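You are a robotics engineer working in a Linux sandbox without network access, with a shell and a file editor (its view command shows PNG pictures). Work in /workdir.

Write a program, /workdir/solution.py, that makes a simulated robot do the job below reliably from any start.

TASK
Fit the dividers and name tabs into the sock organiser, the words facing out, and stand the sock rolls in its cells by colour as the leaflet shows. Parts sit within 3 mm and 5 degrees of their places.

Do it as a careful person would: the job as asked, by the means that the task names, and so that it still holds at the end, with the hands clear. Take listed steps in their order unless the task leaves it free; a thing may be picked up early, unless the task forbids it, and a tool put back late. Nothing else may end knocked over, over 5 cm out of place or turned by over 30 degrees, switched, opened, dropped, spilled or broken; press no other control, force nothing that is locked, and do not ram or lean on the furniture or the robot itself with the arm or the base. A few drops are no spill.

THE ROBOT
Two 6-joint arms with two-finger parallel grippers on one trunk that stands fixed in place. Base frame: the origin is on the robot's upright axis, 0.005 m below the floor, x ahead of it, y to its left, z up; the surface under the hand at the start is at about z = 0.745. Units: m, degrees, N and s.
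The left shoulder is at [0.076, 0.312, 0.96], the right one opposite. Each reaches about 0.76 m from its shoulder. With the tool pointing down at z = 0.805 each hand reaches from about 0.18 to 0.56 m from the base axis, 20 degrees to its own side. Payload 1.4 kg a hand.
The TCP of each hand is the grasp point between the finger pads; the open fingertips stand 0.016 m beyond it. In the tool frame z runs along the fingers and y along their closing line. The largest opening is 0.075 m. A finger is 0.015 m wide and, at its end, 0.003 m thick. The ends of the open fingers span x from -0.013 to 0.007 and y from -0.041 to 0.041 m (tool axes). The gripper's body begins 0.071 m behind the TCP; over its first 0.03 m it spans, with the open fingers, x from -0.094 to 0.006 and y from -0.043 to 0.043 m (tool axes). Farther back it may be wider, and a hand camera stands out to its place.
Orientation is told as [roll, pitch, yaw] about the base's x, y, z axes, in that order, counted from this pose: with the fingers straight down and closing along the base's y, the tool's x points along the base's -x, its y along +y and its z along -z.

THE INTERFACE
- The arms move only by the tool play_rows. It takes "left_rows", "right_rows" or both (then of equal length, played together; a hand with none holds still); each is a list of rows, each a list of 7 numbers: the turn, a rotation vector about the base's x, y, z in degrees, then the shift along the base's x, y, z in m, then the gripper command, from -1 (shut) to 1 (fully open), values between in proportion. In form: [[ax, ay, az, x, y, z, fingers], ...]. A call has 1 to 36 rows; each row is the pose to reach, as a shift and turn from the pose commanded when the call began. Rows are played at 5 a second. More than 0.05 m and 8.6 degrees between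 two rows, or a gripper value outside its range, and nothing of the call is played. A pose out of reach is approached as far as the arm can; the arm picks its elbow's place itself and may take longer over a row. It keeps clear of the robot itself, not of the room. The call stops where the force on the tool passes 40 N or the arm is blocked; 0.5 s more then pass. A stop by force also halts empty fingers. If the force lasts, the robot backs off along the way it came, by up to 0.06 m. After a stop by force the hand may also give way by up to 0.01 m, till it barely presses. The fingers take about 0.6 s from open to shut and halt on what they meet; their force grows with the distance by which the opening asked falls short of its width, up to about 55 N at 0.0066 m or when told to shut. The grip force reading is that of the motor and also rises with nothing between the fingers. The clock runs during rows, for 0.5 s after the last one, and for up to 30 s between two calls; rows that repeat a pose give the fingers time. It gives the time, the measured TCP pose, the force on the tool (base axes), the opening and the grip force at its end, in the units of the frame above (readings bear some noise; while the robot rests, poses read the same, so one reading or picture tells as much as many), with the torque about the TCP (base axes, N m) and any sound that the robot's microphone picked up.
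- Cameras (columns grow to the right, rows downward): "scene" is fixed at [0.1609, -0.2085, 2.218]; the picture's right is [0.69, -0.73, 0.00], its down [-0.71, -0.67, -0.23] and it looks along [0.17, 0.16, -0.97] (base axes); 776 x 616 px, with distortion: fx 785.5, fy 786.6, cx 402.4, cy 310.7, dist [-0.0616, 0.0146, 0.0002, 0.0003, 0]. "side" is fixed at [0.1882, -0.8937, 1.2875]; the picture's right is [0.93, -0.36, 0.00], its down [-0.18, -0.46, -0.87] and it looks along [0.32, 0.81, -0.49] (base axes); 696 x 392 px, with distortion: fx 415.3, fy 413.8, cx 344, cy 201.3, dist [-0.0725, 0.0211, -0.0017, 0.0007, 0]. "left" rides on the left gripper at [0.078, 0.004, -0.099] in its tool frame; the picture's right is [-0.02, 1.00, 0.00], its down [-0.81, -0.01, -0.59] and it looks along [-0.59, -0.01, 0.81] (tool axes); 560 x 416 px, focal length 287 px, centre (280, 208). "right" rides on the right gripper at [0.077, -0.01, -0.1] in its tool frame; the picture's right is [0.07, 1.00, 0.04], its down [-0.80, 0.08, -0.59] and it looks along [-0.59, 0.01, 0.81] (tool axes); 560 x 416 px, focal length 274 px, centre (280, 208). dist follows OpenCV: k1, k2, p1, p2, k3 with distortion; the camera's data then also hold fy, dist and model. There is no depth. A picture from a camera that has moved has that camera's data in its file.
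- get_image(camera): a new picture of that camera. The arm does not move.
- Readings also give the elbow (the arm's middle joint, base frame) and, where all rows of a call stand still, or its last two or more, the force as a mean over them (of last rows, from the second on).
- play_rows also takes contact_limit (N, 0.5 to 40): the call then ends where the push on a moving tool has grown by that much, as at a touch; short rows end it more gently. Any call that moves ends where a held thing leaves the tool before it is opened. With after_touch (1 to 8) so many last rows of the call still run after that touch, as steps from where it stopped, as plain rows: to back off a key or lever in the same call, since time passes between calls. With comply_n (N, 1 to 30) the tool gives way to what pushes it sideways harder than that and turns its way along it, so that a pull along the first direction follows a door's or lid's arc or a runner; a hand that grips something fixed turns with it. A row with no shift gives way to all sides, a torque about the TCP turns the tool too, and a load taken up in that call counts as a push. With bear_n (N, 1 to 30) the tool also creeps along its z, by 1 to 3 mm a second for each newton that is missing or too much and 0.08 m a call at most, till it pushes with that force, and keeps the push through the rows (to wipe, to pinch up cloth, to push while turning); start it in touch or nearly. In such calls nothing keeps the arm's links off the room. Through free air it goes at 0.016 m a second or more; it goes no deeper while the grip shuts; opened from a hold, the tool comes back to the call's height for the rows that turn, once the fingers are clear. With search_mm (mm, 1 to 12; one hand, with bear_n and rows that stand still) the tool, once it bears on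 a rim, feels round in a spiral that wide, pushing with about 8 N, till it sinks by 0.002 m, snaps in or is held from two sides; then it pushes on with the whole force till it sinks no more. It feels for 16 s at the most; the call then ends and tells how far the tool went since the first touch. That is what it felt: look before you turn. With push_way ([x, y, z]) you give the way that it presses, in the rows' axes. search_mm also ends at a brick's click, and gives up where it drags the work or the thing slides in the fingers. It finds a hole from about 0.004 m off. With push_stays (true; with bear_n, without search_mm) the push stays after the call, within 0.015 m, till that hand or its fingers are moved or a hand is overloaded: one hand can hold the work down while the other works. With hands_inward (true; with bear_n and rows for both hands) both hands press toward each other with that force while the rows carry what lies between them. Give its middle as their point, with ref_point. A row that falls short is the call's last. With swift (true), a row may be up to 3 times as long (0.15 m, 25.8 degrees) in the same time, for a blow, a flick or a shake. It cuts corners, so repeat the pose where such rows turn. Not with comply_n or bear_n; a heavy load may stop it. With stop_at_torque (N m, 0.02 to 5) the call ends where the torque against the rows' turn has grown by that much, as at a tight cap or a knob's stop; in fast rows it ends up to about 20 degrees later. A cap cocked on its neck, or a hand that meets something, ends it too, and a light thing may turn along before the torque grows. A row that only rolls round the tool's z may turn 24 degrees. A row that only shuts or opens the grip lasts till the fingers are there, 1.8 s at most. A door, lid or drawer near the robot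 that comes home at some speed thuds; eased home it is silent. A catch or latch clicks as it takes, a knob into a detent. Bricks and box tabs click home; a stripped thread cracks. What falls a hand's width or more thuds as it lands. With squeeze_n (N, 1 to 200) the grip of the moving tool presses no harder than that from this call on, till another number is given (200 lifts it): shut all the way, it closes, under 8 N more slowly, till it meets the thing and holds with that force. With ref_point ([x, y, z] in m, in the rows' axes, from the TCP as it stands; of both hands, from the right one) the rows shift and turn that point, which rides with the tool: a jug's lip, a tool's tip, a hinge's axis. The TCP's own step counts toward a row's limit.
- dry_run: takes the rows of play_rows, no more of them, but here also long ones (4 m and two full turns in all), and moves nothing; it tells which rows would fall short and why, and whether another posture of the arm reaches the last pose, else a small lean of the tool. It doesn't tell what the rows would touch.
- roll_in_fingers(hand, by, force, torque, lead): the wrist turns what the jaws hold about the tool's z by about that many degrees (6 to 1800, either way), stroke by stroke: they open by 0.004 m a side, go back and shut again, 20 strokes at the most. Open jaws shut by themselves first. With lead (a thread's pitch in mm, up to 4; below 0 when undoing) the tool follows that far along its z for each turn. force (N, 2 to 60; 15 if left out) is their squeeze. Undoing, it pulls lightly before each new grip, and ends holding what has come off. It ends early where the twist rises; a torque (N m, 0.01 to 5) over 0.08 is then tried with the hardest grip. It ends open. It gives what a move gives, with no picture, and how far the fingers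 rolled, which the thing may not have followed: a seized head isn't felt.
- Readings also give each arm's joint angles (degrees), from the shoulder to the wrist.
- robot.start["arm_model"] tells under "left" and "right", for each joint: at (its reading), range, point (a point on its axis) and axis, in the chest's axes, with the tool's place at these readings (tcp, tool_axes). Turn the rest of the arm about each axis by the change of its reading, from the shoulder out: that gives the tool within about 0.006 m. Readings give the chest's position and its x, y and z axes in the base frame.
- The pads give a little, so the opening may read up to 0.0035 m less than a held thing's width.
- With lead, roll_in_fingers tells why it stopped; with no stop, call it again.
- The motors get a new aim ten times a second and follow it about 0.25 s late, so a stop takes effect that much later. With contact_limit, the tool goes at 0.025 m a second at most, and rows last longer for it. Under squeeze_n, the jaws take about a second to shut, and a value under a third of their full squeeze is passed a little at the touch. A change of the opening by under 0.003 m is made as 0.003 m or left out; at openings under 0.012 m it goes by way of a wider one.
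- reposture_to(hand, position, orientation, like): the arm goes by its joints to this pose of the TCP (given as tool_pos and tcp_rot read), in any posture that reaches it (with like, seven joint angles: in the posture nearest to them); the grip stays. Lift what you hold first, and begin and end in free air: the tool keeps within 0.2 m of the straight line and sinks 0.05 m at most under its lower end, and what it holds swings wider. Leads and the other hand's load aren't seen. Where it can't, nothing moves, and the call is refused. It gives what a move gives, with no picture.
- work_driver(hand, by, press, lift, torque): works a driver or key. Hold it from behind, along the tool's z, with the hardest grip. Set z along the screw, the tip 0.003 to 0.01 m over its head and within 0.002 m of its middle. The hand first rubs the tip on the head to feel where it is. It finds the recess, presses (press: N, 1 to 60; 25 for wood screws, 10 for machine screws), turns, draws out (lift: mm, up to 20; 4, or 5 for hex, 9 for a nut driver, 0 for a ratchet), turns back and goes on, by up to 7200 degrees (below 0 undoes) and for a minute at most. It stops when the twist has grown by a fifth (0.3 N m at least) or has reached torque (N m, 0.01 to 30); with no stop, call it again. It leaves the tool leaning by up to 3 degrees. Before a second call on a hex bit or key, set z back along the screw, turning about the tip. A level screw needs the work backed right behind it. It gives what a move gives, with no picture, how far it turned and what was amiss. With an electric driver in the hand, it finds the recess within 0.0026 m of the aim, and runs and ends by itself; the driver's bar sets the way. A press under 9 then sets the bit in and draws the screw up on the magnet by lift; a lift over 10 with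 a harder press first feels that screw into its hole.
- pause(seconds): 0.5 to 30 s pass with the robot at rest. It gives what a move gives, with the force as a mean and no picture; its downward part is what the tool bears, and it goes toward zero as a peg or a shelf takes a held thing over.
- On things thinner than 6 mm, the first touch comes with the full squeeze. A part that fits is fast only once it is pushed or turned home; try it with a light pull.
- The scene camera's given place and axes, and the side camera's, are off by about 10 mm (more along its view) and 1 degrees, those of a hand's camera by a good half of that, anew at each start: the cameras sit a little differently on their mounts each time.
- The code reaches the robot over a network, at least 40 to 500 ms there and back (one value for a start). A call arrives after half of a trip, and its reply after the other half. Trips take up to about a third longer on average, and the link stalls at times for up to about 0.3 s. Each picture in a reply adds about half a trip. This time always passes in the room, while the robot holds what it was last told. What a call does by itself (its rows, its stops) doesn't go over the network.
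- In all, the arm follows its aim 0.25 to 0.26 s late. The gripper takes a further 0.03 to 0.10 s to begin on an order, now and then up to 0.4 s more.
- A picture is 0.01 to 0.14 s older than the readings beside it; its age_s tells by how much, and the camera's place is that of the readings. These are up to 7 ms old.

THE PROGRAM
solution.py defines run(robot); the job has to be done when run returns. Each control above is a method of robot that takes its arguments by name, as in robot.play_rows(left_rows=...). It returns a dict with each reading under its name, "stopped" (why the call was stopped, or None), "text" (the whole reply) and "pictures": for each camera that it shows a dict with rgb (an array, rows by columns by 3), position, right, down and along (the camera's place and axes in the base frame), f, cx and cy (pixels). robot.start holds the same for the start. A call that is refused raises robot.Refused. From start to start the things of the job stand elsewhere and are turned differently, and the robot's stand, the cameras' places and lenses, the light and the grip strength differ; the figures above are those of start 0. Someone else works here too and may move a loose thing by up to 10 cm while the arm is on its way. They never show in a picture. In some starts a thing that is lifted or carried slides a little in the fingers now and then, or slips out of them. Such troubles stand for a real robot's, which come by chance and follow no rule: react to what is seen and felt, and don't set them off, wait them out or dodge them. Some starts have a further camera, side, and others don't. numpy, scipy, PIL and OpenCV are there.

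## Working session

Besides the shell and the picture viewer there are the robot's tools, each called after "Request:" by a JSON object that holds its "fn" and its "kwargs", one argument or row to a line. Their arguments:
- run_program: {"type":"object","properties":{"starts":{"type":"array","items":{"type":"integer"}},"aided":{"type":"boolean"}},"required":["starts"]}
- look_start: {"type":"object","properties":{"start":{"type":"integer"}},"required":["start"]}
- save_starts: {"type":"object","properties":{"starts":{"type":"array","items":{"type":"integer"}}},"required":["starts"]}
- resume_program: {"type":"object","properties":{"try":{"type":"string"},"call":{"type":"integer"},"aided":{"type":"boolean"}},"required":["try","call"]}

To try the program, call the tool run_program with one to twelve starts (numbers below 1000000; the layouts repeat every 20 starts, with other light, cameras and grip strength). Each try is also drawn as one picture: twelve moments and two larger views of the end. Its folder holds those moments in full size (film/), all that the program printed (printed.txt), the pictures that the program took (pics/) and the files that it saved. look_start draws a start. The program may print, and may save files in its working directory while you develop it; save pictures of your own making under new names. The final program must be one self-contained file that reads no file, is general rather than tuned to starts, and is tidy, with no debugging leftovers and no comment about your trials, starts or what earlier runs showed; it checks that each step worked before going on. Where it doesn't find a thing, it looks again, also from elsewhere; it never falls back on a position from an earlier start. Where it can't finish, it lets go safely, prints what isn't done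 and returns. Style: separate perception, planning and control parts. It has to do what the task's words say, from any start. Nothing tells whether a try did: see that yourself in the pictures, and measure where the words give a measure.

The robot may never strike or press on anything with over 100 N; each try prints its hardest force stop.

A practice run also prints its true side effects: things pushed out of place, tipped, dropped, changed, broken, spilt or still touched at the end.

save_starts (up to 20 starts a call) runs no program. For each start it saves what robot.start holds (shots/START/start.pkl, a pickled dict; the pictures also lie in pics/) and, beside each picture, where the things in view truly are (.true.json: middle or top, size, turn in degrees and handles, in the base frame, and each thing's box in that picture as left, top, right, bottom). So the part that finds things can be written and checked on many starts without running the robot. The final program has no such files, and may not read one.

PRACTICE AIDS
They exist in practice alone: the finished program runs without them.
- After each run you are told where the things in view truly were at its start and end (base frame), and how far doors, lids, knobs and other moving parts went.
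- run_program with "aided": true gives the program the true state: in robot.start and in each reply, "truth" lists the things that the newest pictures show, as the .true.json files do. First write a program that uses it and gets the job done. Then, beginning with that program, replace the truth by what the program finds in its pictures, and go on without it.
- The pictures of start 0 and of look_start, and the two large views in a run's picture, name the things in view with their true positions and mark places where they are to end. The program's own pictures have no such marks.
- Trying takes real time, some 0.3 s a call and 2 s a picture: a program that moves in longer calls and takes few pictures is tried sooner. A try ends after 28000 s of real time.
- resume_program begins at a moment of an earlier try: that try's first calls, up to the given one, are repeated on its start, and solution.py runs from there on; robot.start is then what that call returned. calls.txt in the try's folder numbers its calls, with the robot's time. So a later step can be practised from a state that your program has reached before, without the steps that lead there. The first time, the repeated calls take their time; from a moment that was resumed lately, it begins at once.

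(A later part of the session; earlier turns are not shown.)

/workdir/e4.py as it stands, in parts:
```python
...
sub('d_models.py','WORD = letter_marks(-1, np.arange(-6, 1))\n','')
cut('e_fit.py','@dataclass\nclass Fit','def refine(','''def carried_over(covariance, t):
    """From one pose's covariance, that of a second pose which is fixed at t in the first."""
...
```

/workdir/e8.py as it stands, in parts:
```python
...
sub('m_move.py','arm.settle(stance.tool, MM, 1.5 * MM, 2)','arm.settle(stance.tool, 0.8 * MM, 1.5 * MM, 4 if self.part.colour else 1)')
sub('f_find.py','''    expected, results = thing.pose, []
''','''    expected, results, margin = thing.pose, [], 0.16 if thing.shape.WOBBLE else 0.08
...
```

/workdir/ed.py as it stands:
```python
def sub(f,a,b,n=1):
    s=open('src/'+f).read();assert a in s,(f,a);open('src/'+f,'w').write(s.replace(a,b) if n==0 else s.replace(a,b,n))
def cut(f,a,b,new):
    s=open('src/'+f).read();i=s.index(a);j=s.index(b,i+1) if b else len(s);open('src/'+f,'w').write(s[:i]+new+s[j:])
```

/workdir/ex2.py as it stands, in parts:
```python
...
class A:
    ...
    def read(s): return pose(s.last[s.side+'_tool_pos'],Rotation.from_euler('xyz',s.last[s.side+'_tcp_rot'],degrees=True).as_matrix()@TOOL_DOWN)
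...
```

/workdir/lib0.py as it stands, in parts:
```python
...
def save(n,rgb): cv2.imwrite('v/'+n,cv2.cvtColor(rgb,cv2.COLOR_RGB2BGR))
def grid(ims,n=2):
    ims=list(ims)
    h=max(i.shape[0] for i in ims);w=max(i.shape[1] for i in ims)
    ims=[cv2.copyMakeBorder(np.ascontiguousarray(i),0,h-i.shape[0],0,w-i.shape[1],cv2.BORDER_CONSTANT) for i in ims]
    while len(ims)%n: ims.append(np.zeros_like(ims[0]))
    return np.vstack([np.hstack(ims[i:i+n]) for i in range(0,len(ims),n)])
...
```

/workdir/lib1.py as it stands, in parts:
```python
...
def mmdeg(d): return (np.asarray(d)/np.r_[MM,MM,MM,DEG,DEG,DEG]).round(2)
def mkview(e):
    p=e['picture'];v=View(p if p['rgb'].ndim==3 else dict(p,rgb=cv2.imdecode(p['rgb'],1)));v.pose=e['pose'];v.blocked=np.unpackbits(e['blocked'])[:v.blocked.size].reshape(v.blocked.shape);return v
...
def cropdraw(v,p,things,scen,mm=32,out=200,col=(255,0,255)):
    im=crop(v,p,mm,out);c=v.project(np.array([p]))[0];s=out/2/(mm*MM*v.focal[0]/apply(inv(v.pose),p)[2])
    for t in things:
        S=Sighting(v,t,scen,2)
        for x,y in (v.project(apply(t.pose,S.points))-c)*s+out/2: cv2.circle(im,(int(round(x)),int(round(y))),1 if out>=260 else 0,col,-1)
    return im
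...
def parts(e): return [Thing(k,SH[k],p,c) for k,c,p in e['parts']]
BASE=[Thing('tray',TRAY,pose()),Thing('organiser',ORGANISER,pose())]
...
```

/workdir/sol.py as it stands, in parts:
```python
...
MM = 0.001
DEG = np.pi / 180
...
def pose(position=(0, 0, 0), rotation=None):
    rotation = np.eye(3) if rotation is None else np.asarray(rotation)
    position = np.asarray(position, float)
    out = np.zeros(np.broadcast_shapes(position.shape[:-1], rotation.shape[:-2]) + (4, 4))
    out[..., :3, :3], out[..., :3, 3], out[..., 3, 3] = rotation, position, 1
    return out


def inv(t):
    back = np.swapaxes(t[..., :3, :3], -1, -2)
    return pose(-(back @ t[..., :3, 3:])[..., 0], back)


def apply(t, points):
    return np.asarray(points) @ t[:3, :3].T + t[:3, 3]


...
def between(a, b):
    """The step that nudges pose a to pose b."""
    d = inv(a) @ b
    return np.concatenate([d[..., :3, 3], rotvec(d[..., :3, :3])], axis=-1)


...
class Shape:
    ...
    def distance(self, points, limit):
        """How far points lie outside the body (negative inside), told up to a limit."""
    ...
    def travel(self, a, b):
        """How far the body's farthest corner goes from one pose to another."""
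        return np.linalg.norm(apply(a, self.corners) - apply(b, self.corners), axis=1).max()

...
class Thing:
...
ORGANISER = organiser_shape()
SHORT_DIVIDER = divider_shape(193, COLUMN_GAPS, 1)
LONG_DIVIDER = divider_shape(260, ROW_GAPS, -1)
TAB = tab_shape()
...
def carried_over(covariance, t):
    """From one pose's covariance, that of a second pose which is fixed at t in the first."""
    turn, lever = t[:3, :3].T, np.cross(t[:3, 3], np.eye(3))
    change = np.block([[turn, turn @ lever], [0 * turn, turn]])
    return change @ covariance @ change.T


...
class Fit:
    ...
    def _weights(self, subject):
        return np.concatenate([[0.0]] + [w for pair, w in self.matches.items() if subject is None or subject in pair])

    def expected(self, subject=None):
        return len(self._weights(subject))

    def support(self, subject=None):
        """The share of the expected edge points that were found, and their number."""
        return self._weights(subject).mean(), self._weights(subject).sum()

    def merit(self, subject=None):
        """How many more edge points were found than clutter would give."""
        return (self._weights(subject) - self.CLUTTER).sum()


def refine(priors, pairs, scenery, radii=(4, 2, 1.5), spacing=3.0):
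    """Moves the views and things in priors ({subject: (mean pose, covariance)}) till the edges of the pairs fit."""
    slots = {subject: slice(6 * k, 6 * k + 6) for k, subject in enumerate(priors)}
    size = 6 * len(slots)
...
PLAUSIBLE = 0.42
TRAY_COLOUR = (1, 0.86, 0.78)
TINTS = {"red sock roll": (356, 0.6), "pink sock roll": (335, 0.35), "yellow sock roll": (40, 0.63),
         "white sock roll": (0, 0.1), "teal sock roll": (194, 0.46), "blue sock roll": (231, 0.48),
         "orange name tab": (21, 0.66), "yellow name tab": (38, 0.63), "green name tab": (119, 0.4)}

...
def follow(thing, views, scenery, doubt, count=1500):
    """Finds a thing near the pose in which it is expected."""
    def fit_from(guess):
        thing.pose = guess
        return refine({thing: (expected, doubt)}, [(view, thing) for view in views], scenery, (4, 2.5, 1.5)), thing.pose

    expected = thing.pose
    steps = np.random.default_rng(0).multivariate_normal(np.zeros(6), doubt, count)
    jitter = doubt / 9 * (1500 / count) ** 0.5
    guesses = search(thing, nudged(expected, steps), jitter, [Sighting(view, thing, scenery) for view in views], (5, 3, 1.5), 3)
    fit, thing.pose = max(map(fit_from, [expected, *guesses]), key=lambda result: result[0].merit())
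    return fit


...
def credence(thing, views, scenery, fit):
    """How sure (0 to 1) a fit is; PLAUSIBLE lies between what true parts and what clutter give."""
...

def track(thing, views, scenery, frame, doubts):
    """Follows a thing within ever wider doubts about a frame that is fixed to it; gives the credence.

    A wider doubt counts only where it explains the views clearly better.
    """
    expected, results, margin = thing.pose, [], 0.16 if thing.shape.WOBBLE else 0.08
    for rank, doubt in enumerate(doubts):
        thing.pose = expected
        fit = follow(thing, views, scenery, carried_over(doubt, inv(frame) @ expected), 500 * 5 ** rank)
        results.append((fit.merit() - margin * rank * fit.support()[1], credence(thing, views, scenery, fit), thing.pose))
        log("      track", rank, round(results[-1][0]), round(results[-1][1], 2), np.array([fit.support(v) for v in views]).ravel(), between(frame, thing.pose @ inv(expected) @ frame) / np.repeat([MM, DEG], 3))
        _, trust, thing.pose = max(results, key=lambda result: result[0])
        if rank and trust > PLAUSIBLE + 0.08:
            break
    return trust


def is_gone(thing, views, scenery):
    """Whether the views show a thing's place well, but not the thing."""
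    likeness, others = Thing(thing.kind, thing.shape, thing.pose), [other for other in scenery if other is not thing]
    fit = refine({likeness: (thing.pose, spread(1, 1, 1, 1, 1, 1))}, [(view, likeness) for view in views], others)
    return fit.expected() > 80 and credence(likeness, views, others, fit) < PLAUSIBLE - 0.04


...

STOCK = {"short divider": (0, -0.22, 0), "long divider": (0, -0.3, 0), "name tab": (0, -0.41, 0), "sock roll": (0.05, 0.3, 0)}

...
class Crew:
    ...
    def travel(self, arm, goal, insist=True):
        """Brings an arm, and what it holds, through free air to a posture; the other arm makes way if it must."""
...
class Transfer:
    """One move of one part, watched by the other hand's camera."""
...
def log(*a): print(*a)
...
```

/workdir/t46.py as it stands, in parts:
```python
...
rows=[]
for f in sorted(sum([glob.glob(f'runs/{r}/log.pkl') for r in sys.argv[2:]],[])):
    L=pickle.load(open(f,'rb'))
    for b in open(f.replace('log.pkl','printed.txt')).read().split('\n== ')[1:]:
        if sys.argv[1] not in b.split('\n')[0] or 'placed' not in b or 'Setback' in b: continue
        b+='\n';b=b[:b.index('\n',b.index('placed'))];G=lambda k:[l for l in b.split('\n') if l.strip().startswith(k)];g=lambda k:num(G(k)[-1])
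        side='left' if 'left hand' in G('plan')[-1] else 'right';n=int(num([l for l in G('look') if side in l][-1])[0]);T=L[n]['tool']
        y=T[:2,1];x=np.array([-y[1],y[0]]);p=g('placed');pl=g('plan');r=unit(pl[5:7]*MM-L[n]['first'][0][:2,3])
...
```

```bash
cd /workdir && cat > t47.py <<'E'
# collect in-hand tab measurements
from lib1 import *
import re,glob
out=[]
for f in sorted(glob.glob('runs/01[78]_*/log.pkl')):
    L=pickle.load(open(f,'rb'))
    for b in open(f.replace('log.pkl','printed.txt')).read().split('\n== ')[1:]:
        if 'tab' not in b.split('\n')[0]: continue
        ns=[]
        for l in b.split('\n'):
            w=l.split()
            if not w: continue
            if w[0]=='look': ns.append(int(w[1]))
            elif w[0]=='load': out.append(dict(run=f.split('/')[1],n=ns[-2:],colour=b.split()[0],es=[L[n] for n in ns[-2:]]));ns=[]
            elif w[0]!='track': ns=[]
pickle.dump(out,open('v/inhand.pkl','wb'));print([(o['run'][9:],o['n'][0],round(o['es'][0]['opening']*1000)) for o in out])
E
python3 t47.py; cat > t48.py <<'E'
from lib1 import *
import sol,sys
sol.log=lambda *a:None
D=[o for o in pickle.load(open('v/inhand.pkl','rb')) if (o['es'][0]['opening']>.03)==(sys.argv[1]=='A')];ims=[]
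for k,o in enumerate(D):
    if len(sys.argv)>2 and str(k) not in sys.argv[2:]: continue
    V=[mkview(e) for e in o['es']];e=o['es'][0];P=parts(e);t=[p for p in P if p.colour==o['colour'] and p.shape is TAB][0];sc=[BASE[0],Thing('o',ORGANISER,e['org'])]+P
    T=e['tool'];p0=t.pose;line=''
    for rank,d in enumerate(Transfer.IN_HAND):
        t.pose=p0;fit=follow(t,V,sc,carried_over(d,inv(T)@p0),500*5**rank)
        line+=f" |m{fit.merit():3.0f} c{credence(t,V,sc,fit):.2f} "+' '.join(f'{fit.support(v)[0]:.2f}/{fit.expected(v):3d}' for v in V)+f" {between(T,t.pose@inv(p0)@T)[4]/DEG:3.0f}"
        ims+=[cropdraw(v,p0[:3,3],[t],sc,30,230) for v in V]
    print(f'{k:2d}',o['run'][9:],o['n'][0],o['colour'][0],line)
if len(ims)<=30: save('a.png',grid(ims,6))
E
python3 t48.py A
```

```text
[('17', 79, 14), ('17', 80, 14), ('17', 83, 35), ('17', 85, 35), ('17', 90, 36), ('17', 92, 36), ('17', 97, 36), ('17', 98, 36), ('17', 102, 14), ('17', 103, 14), ('2', 77, 75), ('2', 78, 36), ('2', 80, 36), ('2', 83, 35), ('2', 84, 35), ('2', 87, 35), ('2', 88, 35), ('2', 91, 36), ('2', 92, 36), ('2', 96, 75), ('2', 97, 35), ('2', 102, 35), ('2', 103, 35), ('2', 106, 36), ('2', 107, 36), ('2', 110, 35), ('2', 111, 35), ('2', 114, 36), ('2', 115, 36), ('2', 118, 35), ('2', 119, 35), ('2', 122, 35), ('2', 124, 35), ('2', 129, 36), ('2', 130, 36), ('2', 133, 36), ('2', 135, 36), ('2', 140, 15), ('2', 142, 15), ('2', 148, 75), ('2', 149, 36), ('2', 155, 36), ('2', 156, 36), ('2', 157, 36), ('2', 161, 35), ('2', 162, 35), ('2', 165, 36), ('2', 166, 36), ('2', 169, 36), ('2', 170, 36), ('2', 173, 35), ('2', 174, 35), ('2', 177, 36), ('2', 178, 36), ('2', 181, 36), ('2', 182, 36), ('2', 188, 15), ('2', 190, 15), ('2', 313, 35), ('2', 314, 35), ('2', 317, 35), ('2', 318, 35), ('2', 321, 35), ('2',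 323, 35), ('2', 328, 35), ('2', 329, 35), ('2', 332, 36), ('2', 333, 36), ('2', 336, 36), ('2', 337, 36), ('2', 340, 36), ('2', 341, 36), ('2', 344, 35), ('2', 345, 35), ('2', 348, 35), ('2', 349, 35), ('2', 352, 35), ('2', 353, 35), ('2', 356, 36), ('2', 357, 36), ('2', 360, 35), ('2', 361, 35), ('2', 371, 35), ('2', 372, 35), ('2', 375, 36), ('2', 376, 36), ('2', 379, 35), ('2', 381, 35), ('2', 384, 36), ('2', 385, 36), ('2', 388, 35), ('2', 389, 35), ('2', 392, 36), ('2', 393, 36), ('2', 396, 35), ('2', 397, 35), ('2', 400, 36), ('2', 401, 36), ('2', 404, 35), ('2', 405, 35), ('2', 408, 36), ('2', 409, 36), ('2', 412, 36), ('2', 413, 36), ('2', 416, 35), ('2', 417, 35), ('103', 80, 14), ('103', 82, 14), ('103', 87, 35), ('103', 89, 35), ('103', 91, 35), ('105', 79, 36), ('105', 81, 36), ('105', 83, 35), ('105', 84, 35), ('105', 87, 35), ('105', 88, 35), ('105', 91, 14), ('105', 93, 14), ('105', 98, 35), ('105', 100, 35), ('105', 105, 36), ('105', 107, 36), ('105', 112, 35), ('105', 114, 35), ('106', 97, 36), ('106', 99, 36), ('106', 105, 36), ('106', 106, 36), ('106', 110, 14), ('106', 112, 14), ('106', 117, 14), ('106', 119, 14), ('106', 125, 14), ('106', 127, 14), ('106', 132, 36), ('106', 134, 36), ('106', 140, 14), ('106', 142, 14), ('106', 152, 14), ('106', 154, 14)]
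 0 17 83 o  |m 47 c0.73 0.80/ 83 0.60/ 37   3 |m 49 c0.75 0.83/ 83 0.59/ 37   3 |m 49 c0.75 0.83/ 84 0.59/ 36   3
 1 17 85 o  |m 52 c0.79 0.80/ 83 0.76/ 35   1 |m 54 c0.82 0.83/ 82 0.77/ 36   1 |m 54 c0.81 0.83/ 82 0.76/ 36   1
 2 17 90 g  |m 56 c0.65 0.62/166 0.80/ 23   1 |m 56 c0.65 0.62/165 0.80/ 23   1 |m 57 c0.65 0.63/166 0.80/ 23   1
 3 17 92 g  |m 63 c0.69 0.66/165 0.86/ 23   0 |m 63 c0.69 0.66/165 0.86/ 23   0 |m 63 c0.68 0.65/166 0.86/ 23   0
 4 17 97 g  |m 52 c0.92 0.92/ 91  -0 |m 61 c0.89 0.89/112  -5 |m 62 c0.90 0.90/113  -5
 5 17 98 g  |m 52 c0.92 0.92/ 91   0 |m 64 c0.92 0.92/112  -0 |m 56 c0.94 0.94/ 95   9
 6 2 77 y  |m  1 c0.29 0.37/ 57  -2 |m  0 c0.29 0.36/ 24  -0 |m  3 c0.37 0.46/ 27  -1
 7 2 78 y  |m 35 c0.73 0.87/ 68 0.31/ 24   0 |m 35 c0.74 0.87/ 68 0.31/ 23   0 |m 35 c0.75 0.88/ 67 0.30/ 22   0
 8 2 80 y  |m 48 c0.87 0.87/ 93  -0 |m 48 c0.87 0.87/ 93  -0 |m 50 c0.88 0.88/ 94  -0
 9 2 83 y  |m 50 c0.88 0.88/ 93   0 |m 56 c0.85 0.85/113  -6 |m 56 c0.84 0.84/113  -6
10 2 84 y  |m 57 c0.87 0.87/111   0 |m 56 c0.86 0.86/111   0 |m 58 c0.87 0.87/112   5
11 2 87 y  |m 70 c0.85 0.85/138   0 |m 68 c0.85 0.85/137   0 |m 69 c0.85 0.85/137   0
12 2 88 y  |m 57 c0.84 0.84/117   0 |m 58 c0.84 0.84/117   1 |m 58 c0.85 0.85/117   1
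13 2 91 y  |m 46 c0.89 0.89/ 86   0 |m 46 c0.89 0.89/ 86   0 |m 56 c0.88 0.88/106  -5
14 2 92 y  |m 56 c0.88 0.88/106   0 |m 55 c0.87 0.87/106   0 |m 56 c0.88 0.88/106   0
15 2 96 y  |m -0 c-0.05 0.00/  1  -0 |m -0 c-0.05 0.00/  1  -0 |m -0 c-0.05 0.00/  1  -0
16 2 97 y  |m 55 c0.82 0.82/118 0.00/  1  -0 |m 53 c0.82 0.82/114 0.00/  1  -6 |m 54 c0.81 0.81/117 0.00/  1   1
17 2 102 y  |m 59 c0.84 0.84/119   0 |m 58 c0.84 0.84/118  -5 |m 59 c0.85 0.85/119  -6
18 2 103 y  |m 59 c0.84 0.84/119  -0 |m 58 c0.84 0.84/119   0 |m 59 c0.85 0.85/119   0
19 2 106 y  |m 49 c0.88 0.88/ 92   0 |m 56 c0.85 0.85/112  -6 |m 56 c0.84 0.84/113  -6
20 2 107 y  |m 46 c0.85 0.85/ 91  -0 |m 52 c0.81 0.81/112  -6 |m 53 c0.82 0.82/112  -6
21 2 110 y  |m 59 c0.85 0.85/117   0 |m 58 c0.85 0.85/117   1 |m 57 c0.84 0.84/115  -5
22 2 111 y  |m 65 c0.83 0.83/137  -0 |m 56 c0.83 0.83/116  -5 |m 56 c0.84 0.84/115  -5
23 2 114 y  |m 45 c0.88 0.88/ 84   0 |m 46 c0.90 0.90/ 84   8 |m 44 c0.88 0.88/ 84   1
24 2 115 y  |m 43 c0.87 0.87/ 84  -0 |m 47 c0.91 0.91/ 84   8 |m 48 c0.92 0.92/ 84   8
25 2 118 y  |m 71 c0.88 0.88/134   0 |m 60 c0.87 0.87/115  -5 |m 62 c0.88 0.88/115  -3
26 2 119 y  |m 66 c0.85 0.85/134   0 |m 57 c0.84 0.84/115  -5 |m 56 c0.84 0.84/114  -5
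27 2 122 y  |m 49 c0.87 0.87/ 95 0.00/  1   0 |m 56 c0.83 0.83/116 0.00/  1  -6 |m 52 c0.89 0.89/ 95 0.00/  1   2
28 2 124 y  |m 48 c0.85 0.85/ 96 0.00/  1  -0 |m 53 c0.89 0.89/ 97 0.00/  1  10 |m 53 c0.91 0.91/ 96 0.00/  1  10
29 2 129 y  |m 47 c0.90 0.90/ 85   0 |m 48 c0.90 0.90/ 86  -0 |m 57 c0.89 0.89/106  -5
30 2 130 y  |m 60 c0.92 0.92/106   0 |m 60 c0.92 0.92/106   0 |m 60 c0.92 0.92/106   0
31 2 133 o  |m 30 c0.74 0.81/ 44 0.62/ 34   0 |m 32 c0.77 0.83/ 44 0.68/ 33   2 |m 33 c0.78 0.82/ 44 0.69/ 33   2
32 2 135 o  |m 35 c0.80 0.85/ 44 0.70/ 35   0 |m 35 c0.80 0.86/ 44 0.71/ 34   1 |m 45 c0.82 0.86/ 65 0.72/ 32   2
33 2 148 g  |m  3 c0.42 0.42/ 41   0 |m  4 c0.44 0.44/ 41   0 |m  4 c0.44 0.44/ 42   1
34 2 149 g  |m 39 c0.68 0.82/ 85 0.31/ 34   0 |m 39 c0.68 0.82/ 85 0.31/ 34   0 |m 39 c0.66 0.80/ 88 0.31/ 39   0
35 2 155 g  |m 51 c0.92 0.92/ 89   1 |m 53 c0.93 0.93/ 91   4 |m 53 c0.93 0.93/ 91   5
36 2 156 g  |m 51 c0.92 0.92/ 90  -0 |m 62 c0.92 0.92/109  -4 |m 62 c0.92 0.92/109  -4
37 2 157 g  |m 62 c0.92 0.92/109  -0 |m 62 c0.92 0.92/109  -0 |m 62 c0.92 0.92/109  -0
38 2 161 g  |m 61 c0.87 0.87/117   1 |m 54 c0.91 0.91/ 97   5 |m 56 c0.91 0.91/ 99   6
39 2 162 g  |m 61 c0.87 0.87/117   0 |m 54 c0.90 0.90/ 97   5 |m 54 c0.91 0.91/ 98   6
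40 2 165 g  |m 43 c0.88 0.88/ 82   0 |m 47 c0.91 0.91/ 83   6 |m 47 c0.92 0.92/ 83   6
41 2 166 g  |m 44 c0.89 0.89/ 82  -0 |m 47 c0.92 0.92/ 83   5 |m 47 c0.92 0.92/ 83   5
42 2 169 g  |m 46 c0.89 0.89/ 85   0 |m 48 c0.91 0.91/ 85   5 |m 48 c0.91 0.91/ 86   5
43 2 170 g  |m 46 c0.89 0.89/ 85   0 |m 47 c0.91 0.91/ 85   5 |m 48 c0.79 0.79/110  37
44 2 173 g  |m 61 c0.87 0.87/116   0 |m 54 c0.90 0.90/ 97   6 |m 54 c0.91 0.91/ 97   7
45 2 174 g  |m 52 c0.90 0.90/ 96   0 |m 54 c0.91 0.91/ 97   6 |m 55 c0.91 0.91/ 97   6
46 2 177 g  |m 44 c0.87 0.87/ 84   0 |m 48 c0.91 0.91/ 85   7 |m 48 c0.91 0.91/ 85   7
47 2 178 g  |m 42 c0.85 0.85/ 84   0 |m 46 c0.89 0.89/ 85   7 |m 46 c0.90 0.90/ 85   7
48 2 181 g  |m 53 c0.80 0.80/116   1 |m 68 c0.93 0.93/116   4 |m 69 c0.94 0.94/116   4
49 2 182 g  |m 65 c0.91 0.91/116   0 |m 59 c0.86 0.86/116  -4 |m 57 c0.94 0.94/ 96  12
50 2 313 y  |m 51 c0.88 0.88/ 97   0 |m 68 c0.85 0.85/138  -0 |m 61 c0.86 0.86/118   1
51 2 314 y  |m 49 c0.86 0.86/ 97   0 |m 53 c0.81 0.81/115  -6 |m 47 c0.84 0.84/ 97   5
52 2 317 y  |m 58 c0.87 0.87/110   1 |m 51 c0.90 0.90/ 92   1 |m 58 c0.88 0.88/110   2
53 2 318 y  |m 57 c0.86 0.86/111  -0 |m 56 c0.85 0.85/112  -6 |m 55 c0.85 0.85/111  -6
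54 2 321 y  |m 52 c0.88 0.88/ 98 0.00/  1   0 |m 57 c0.84 0.84/117 0.00/  1  -6 |m 61 c0.86 0.86/118 0.00/  1   1
55 2 323 y  |m 53 c0.89 0.89/ 98 0.00/  1   0 |m 60 c0.86 0.86/116 0.00/  1  -6 |m 61 c0.87 0.87/117 0.00/  1  -6
56 2 328 y  |m 60 c0.88 0.88/114   0 |m 68 c0.86 0.86/134  -0 |m 68 c0.86 0.86/134  -0
57 2 329 y  |m 61 c0.89 0.89/114   0 |m 58 c0.86 0.86/113  -6 |m 69 c0.86 0.86/134  -0
58 2 332 y  |m 47 c0.89 0.89/ 86   0 |m 47 c0.90 0.90/ 87   0 |m 47 c0.89 0.89/ 87   0
59 2 333 y  |m 57 c0.89 0.89/106  -0 |m 57 c0.89 0.89/106  -0 |m 46 c0.88 0.88/ 86   7
60 2 336 y  |m 50 c0.87 0.87/ 96   0 |m 52 c0.89 0.89/ 97  10 |m 52 c0.89 0.89/ 96  11
61 2 337 y  |m 45 c0.82 0.82/ 95   0 |m 54 c0.82 0.82/115  -4 |m 52 c0.80 0.80/116  -6
62 2 340 y  |m 48 c0.92 0.92/ 84   0 |m 59 c0.91 0.91/106  -5 |m 48 c0.92 0.92/ 84   0
63 2 341 y  |m 58 c0.90 0.90/106  -0 |m 58 c0.90 0.90/106  -0 |m 58 c0.90 0.90/106  -0
64 2 344 y  |m 60 c0.86 0.86/118   0 |m 62 c0.87 0.87/118  -3 |m 62 c0.88 0.88/118  -6
65 2 345 y  |m 50 c0.86 0.86/ 97   0 |m 61 c0.86 0.86/119  -6 |m 61 c0.87 0.87/118  -6
66 2 348 y  |m 61 c0.88 0.88/116   0 |m 59 c0.87 0.87/115  -5 |m 60 c0.87 0.87/116  -5
67 2 349 y  |m 57 c0.85 0.85/115   0 |m 58 c0.85 0.85/116  -5 |m 58 c0.86 0.86/115   2
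68 2 352 y  |m 49 c0.87 0.87/ 95   1 |m 59 c0.86 0.86/116  -3 |m 50 c0.86 0.86/ 97   1
69 2 353 y  |m 52 c0.89 0.89/ 96  -0 |m 59 c0.86 0.86/117  -6 |m 60 c0.87 0.87/116  -6
70 2 356 y  |m 45 c0.89 0.89/ 83   0 |m 45 c0.89 0.89/ 83   2 |m 46 c0.89 0.89/ 84   2
71 2 357 y  |m 46 c0.91 0.91/ 83   0 |m 46 c0.91 0.91/ 83   2 |m 47 c0.91 0.91/ 83   2
72 2 360 y  |m 60 c0.86 0.86/116   0 |m 57 c0.84 0.84/115  -5 |m 57 c0.84 0.84/115  -5
73 2 361 y  |m 66 c0.84 0.84/135   0 |m 57 c0.85 0.85/114  -5 |m 58 c0.86 0.86/114  -5
74 2 371 y  |m 51 c0.89 0.89/ 95   0 |m 54 c0.90 0.90/ 97  11 |m 54 c0.82 0.82/115  -5
75 2 372 y  |m 51 c0.88 0.88/ 96  -0 |m 53 c0.89 0.89/ 97  11 |m 54 c0.91 0.91/ 97  11
76 2 375 y  |m 51 c0.90 0.90/ 93   0 |m 52 c0.90 0.90/ 94   2 |m 59 c0.87 0.87/112  -3
77 2 376 y  |m 52 c0.90 0.90/ 93   0 |m 52 c0.90 0.90/ 94   2 |m 52 c0.90 0.90/ 94   3
78 2 379 y  |m 55 c0.82 0.82/117 0.00/  1   0 |m 55 c0.82 0.82/117 0.00/  1  -5 |m 54 c0.81 0.81/117 0.00/  1  -5
79 2 381 y  |m 54 c0.81 0.81/117  -0 |m 53 c0.81 0.81/117  -5 |m 54 c0.91 0.91/ 96  11
80 2 384 y  |m 51 c0.91 0.91/ 91   0 |m 57 c0.86 0.86/113  -0 |m 59 c0.88 0.88/112  -3
81 2 385 y  |m 50 c0.89 0.89/ 92   0 |m 50 c0.90 0.90/ 91   3 |m 51 c0.91 0.91/ 91   4
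82 2 388 y  |m 52 c0.88 0.88/ 98   0 |m 61 c0.79 0.79/139  -1 |m 53 c0.89 0.89/ 98   4
83 2 389 y  |m 59 c0.86 0.86/116  -0 |m 59 c0.86 0.86/117  -0 |m 56 c0.92 0.92/ 98  15
84 2 392 y  |m 49 c0.93 0.93/ 86   0 |m 49 c0.93 0.93/ 85   2 |m 50 c0.93 0.93/ 85   3
85 2 393 y  |m 46 c0.88 0.88/ 86   0 |m 46 c0.89 0.89/ 85   3 |m 48 c0.89 0.89/ 88   2
86 2 396 y  |m 68 c0.84 0.84/139  -0 |m 56 c0.92 0.92/ 97  12 |m 56 c0.92 0.92/ 97  12
87 2 397 y  |m 56 c0.75 0.75/139   0 |m 58 c0.84 0.84/118  -6 |m 57 c0.83 0.83/118  -6
88 2 400 y  |m 47 c0.92 0.92/ 83   0 |m 58 c0.91 0.91/103  -5 |m 58 c0.91 0.91/103  -5
89 2 401 y  |m 46 c0.91 0.91/ 83   0 |m 47 c0.91 0.91/ 83   2 |m 46 c0.91 0.91/ 83   3
90 2 404 y  |m 51 c0.89 0.89/ 94   1 |m 53 c0.91 0.91/ 94   3 |m 61 c0.89 0.89/114  -2
91 2 405 y  |m 52 c0.90 0.90/ 94   0 |m 57 c0.85 0.85/114  -4 |m 52 c0.90 0.90/ 96  12
92 2 408 y  |m 46 c0.69 0.69/137   0 |m 55 c0.83 0.83/115  -5 |m 53 c0.90 0.90/ 98  11
93 2 409 y  |m 56 c0.83 0.83/117  -0 |m 55 c0.92 0.92/ 97  11 |m 56 c0.83 0.83/116  -5
94 2 412 y  |m 48 c0.91 0.91/ 85   0 |m 48 c0.91 0.91/ 85   2 |m 48 c0.92 0.92/ 85   3
95 2 413 y  |m 46 c0.89 0.89/ 85   0 |m 46 c0.90 0.90/ 84   2 |m 54 c0.87 0.87/105  -5
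96 2 416 y  |m 66 c0.84 0.84/135   0 |m 66 c0.84 0.84/135  -0 |m 59 c0.86 0.86/115   1
97 2 417 y  |m 59 c0.86 0.86/115   0 |m 54 c0.90 0.90/ 98  12 |m 54 c0.90 0.90/ 98  12
98 103 87 g  |m 29 c0.57 0.58/104 0.53/ 24  -0 |m 45 c0.73 0.78/ 89 0.56/ 29   5 |m 45 c0.71 0.79/ 88 0.51/ 38  13
99 103 89 g  |m 35 c0.55 0.69/126 0.17/ 44   0 |m 41 c0.66 0.79/ 88 0.40/ 46  16 |m 48 c0.66 0.80/ 89 0.55/ 41  21
100 103 91 g  |m 26 c0.52 0.70/108 0.09/ 44   1 |m 56 c0.75 0.85/106 0.42/ 34  -2 |m 56 c0.75 0.86/106 0.39/ 34  -2
101 105 79 y  |m 63 c0.71 0.73/158 0.47/ 20  -0 |m 64 c0.71 0.75/158 0.38/ 22  -1 |m 76 c0.73 0.78/180 0.26/ 21  -0
102 105 81 y  |m 52 c0.63 0.70/159 0.16/ 25   0 |m 65 c0.69 0.75/167 0.27/ 27  15 |m 62 c0.66 0.70/178 0.30/ 21   0
103 105 83 y  |m 21 c0.47 0.47/172   1 |m 71 c0.69 0.69/209 -12 |m 72 c0.69 0.69/208 -12
104 105 84 y  |m 51 c0.62 0.62/187   0 |m 61 c0.64 0.64/209   0 |m 61 c0.64 0.64/208   0
105 105 87 y  |m 73 c0.78 0.78/169   0 |m 74 c0.78 0.78/171  -0 |m 74 c0.78 0.78/170   0
106 105 88 y  |m 71 c0.77 0.77/170   0 |m 73 c0.77 0.77/172  -0 |m 74 c0.78 0.78/171  -0
107 105 98 o  |m 42 c0.73 0.72/ 96 0.72/ 17  -1 |m 61 c0.83 0.83/113 0.75/ 17  -7 |m 63 c0.84 0.84/114 0.79/ 16  -7
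108 105 100 o  |m 55 c0.85 0.87/ 93 0.71/ 18  -1 |m 56 c0.86 0.88/ 93 0.66/ 18  -1 |m 56 c0.86 0.89/ 93 0.65/ 18  -1
109 105 105 g  |m 40 c0.85 0.90/ 71 0.47/ 10  -1 |m 42 c0.89 0.93/ 71 0.49/  9  -2 |m 60 c0.87 0.89/104 0.60/ 12 -34
110 105 107 g  |m 41 c0.87 0.91/ 71 0.47/ 10  -0 |m 42 c0.87 0.91/ 72 0.47/ 10  -0 |m 42 c0.87 0.91/ 72 0.47/ 10  -0
111 105 112 g  |m 43 c0.73 0.77/ 99 0.40/ 16   0 |m 49 c0.76 0.80/ 99 0.57/ 16   8 |m 48 c0.75 0.79/ 99 0.62/ 16   9
112 105 114 g  |m 54 c0.78 0.79/120 0.55/  7   0 |m 62 c0.85 0.87/120 0.36/  7   0 |m 57 c0.86 0.89/ 99 0.56/ 13   6
113 106 97 y  |m 42 c0.57 0.55/183 0.71/ 14   2 |m 53 c0.65 0.73/144 0.31/ 37  -1 |m 62 c0.67 0.75/163 0.26/ 33   3
114 106 99 y  |m 55 c0.63 0.73/162 0.12/ 33   0 |m 55 c0.64 0.74/162 0.11/ 33   0 |m 56 c0.64 0.74/162 0.13/ 32   0
115 106 105 y  |m 57 c0.83 0.83/120  -3 |m 64 c0.89 0.89/120  -4 |m 65 c0.89 0.89/121  -4
116 106 106 y  |m 52 c0.77 0.77/122   1 |m 58 c0.83 0.83/121  -4 |m 58 c0.83 0.83/121  -4
117 106 132 g  |m 63 c0.77 0.79/121 0.68/ 31  -3 |m 73 c0.84 0.85/122 0.77/ 28  -4 |m 73 c0.84 0.85/122 0.77/ 28  -4
118 106 134 g  |m 47 c0.67 0.65/123 0.73/ 27   2 |m 50 c0.69 0.67/123 0.72/ 27   3 |m 51 c0.64 0.86/123 0.11/ 51  17
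```

```bash
cd /workdir && cp sol.py v/sol_old.py && cat > e9.py <<'E'
from ed import *
sub('e_fit.py','''        return (self._weights(subject) - self.CLUTTER).sum()
''','''        return (self._weights(subject) - self.CLUTTER).sum()

    def rank(self, discount=0.0):
        """For choosing among poses of one thing. The points of one view err together, so they count by the root of their number."""
        return sum(((1 - discount) * w.mean() - self.CLUTTER) * np.sqrt(len(w)) for w in self.matches.values())
''')
sub('f_find.py','''[expected, *guesses]), key=lambda result: result[0].merit())''','''[expected, *guesses]), key=lambda result: result[0].rank())''')
cut('f_find.py','def track(','def is_gone','''def track(thing, views, scenery, frame, doubts, enough=0.85):
    """Follows a thing within ever wider doubts about a frame that is fixed to it; gives the credence.

    A wider doubt is tried unless the credence is enough, and counts only where it explains the views clearly better.
    """
    expected, results, margin = thing.pose, [], 0.16 if thing.shape.WOBBLE else 0.07
    for step, doubt in enumerate(doubts):
        thing.pose = expected
        fit = follow(thing, views, scenery, carried_over(doubt, inv(frame) @ expected), 500 * 5 ** step)
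        results.append((fit.rank(margin * step), credence(thing, views, scenery, fit), thing.pose))
        log("      track", step, round(results[-1][0], 1), round(results[-1][1], 2), np.array([fit.support(v) for v in views]).ravel(), between(frame, thing.pose @ inv(expected) @ frame) / np.repeat([MM, DEG], 3))
        _, trust, thing.pose = max(results, key=lambda result: result[0])
        if trust > (PLAUSIBLE + 0.08 if step else enough):
            break
    return trust


''')
E
python3 e9.py; python3 build.py; cat > t49.py <<'E'
# regression of track: old against new
from lib1 import *
import re,glob,sys,sol,importlib.util
sp=importlib.util.spec_from_file_location('old','v/sol_old.py');old=importlib.util.module_from_spec(sp);sys.modules['old']=old;sp.loader.exec_module(old)
txt=[];sol.log=old.log=lambda *a:txt.append(' '.join(map(str,a)))
for f in sorted(sum([glob.glob(f'runs/{r}/log.pkl') for r in sys.argv[1:]],[])):
    L=pickle.load(open(f,'rb'));cnt=0
    for b in open(f.replace('log.pkl','printed.txt')).read().split('\n== ')[1:]:
        ns=[]
        for l in b.split('\n'):
            w=l.split()
            if not w: continue
            if w[0]=='plan': side='left' if 'left hand' in l else 'right'
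            if w[0]=='look': ns.append(int(w[1]))
            elif w[0] in('load','placed'):
                ns=ns[max(k for k,n in enumerate(ns) if L[n]['side']==side):];e=L[ns[0]];res=[];txt.clear();V=[mkview(L[n]) for n in ns]
                for M in old,sol:
                    P=[Thing(k,getattr(M,{'short divider':'SHORT_DIVIDER','long divider':'LONG_DIVIDER','name tab':'TAB','sock roll':'ROLL'}[k]),p,c) for k,c,p in e['parts']]
                    at=e['tool'][:3,3]-(w[0]=='placed')*.055*Z;t=min([p for p in P if p.kind in b.split('\n')[0]],key=lambda p:p.shape.distance(apply(inv(p.pose),[at]),1.)[0]);p0=t.pose
                    c=M.track(t,V,[BASE[0],Thing('o',ORGANISER,e['org'])]+P,*((e['tool'],Transfer.IN_HAND) if w[0]=='load' else (pose(p0[:3,3]),Transfer.LET_GO)));res.append((c,t.pose))
                cnt+=1;d=t.shape.travel(res[0][1],res[1][1])/MM
                if d>2.5: print(f.split('/')[1],ns,w[0],t,f'{d:.1f}',*[f'{c:.2f} {mmdeg(between(p0,p)).round(1)}' for c,p in res],flush=True)
                ns=[]
    print(f,cnt)
E
./par.sh t49.py "018_start103 018_start105" "018_start106 017_start17"
```

```text
018_start103 [89, 90] load green name tab 5.8 0.55 [ 0.6  0.7 -1.3 -0.1 -0.9  0.2] 0.66 [  0.7   1.2  -3.1 -15.6  -1.    0. ]
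018_start103 [200, 201] load white sock roll 37.2 0.58 [ 10.9 -11.7  -6.  -24.2 -20.7   0.1] 0.55 [ 1.1  0.2 -0.2  0.8  0.3  0.1]
runs/018_start103/log.pkl 70
018_start105 [191, 192] load white sock roll 13.4 0.56 [-0.1 -0.1 -0.4 -0.2 -0.5  0. ] 0.67 [ 3.8  2.6 -5.7 -4.8  8.3  0.2]
018_start105 [193, 194] load white sock roll 12.9 0.58 [ 0.6  0.6  0.2  0.1 -0.6 -0. ] 0.68 [ 4.   3.2 -4.9 -4.2  8.2  0.3]
018_start105 [195, 196] load white sock roll 12.4 0.57 [ 0.4  0.1  0.3 -0.2 -0.3 -0. ] 0.68 [ 3.5  2.6 -4.6 -4.2  8.5  0.3]
018_start105 [202, 203] load teal sock roll 2.7 0.69 [-0.5  0.8  0.1  0.6  0.4  0. ] 0.69 [-0.6  0.4  2.1  1.2 -0.6  0. ]
runs/018_start105/log.pkl 96
017_start17 [97] load green name tab 2.6 0.89 [-0.1 -0.3 -0.2  4.9  0.1 -0. ] 0.92 [-0.1  0.9 -0.7  0.2  0.1  0. ]
017_start17 [147, 148] placed yellow sock roll 2.8 0.64 [-2.6  1.   0.4  0.  -0.2 -0.1] 0.63 [ 0.   0.9  0.4 -0.   0.1  0. ]
runs/017_start17/log.pkl 77
018_start106 [97, 98] load yellow name tab 12.0 0.65 [-0.3  9.   7.9  1.4  0.3  0.9] 0.58 [-0.6  0.8  0.1 -2.2  0.4  0.5]
runs/018_start106/log.pkl 78
```

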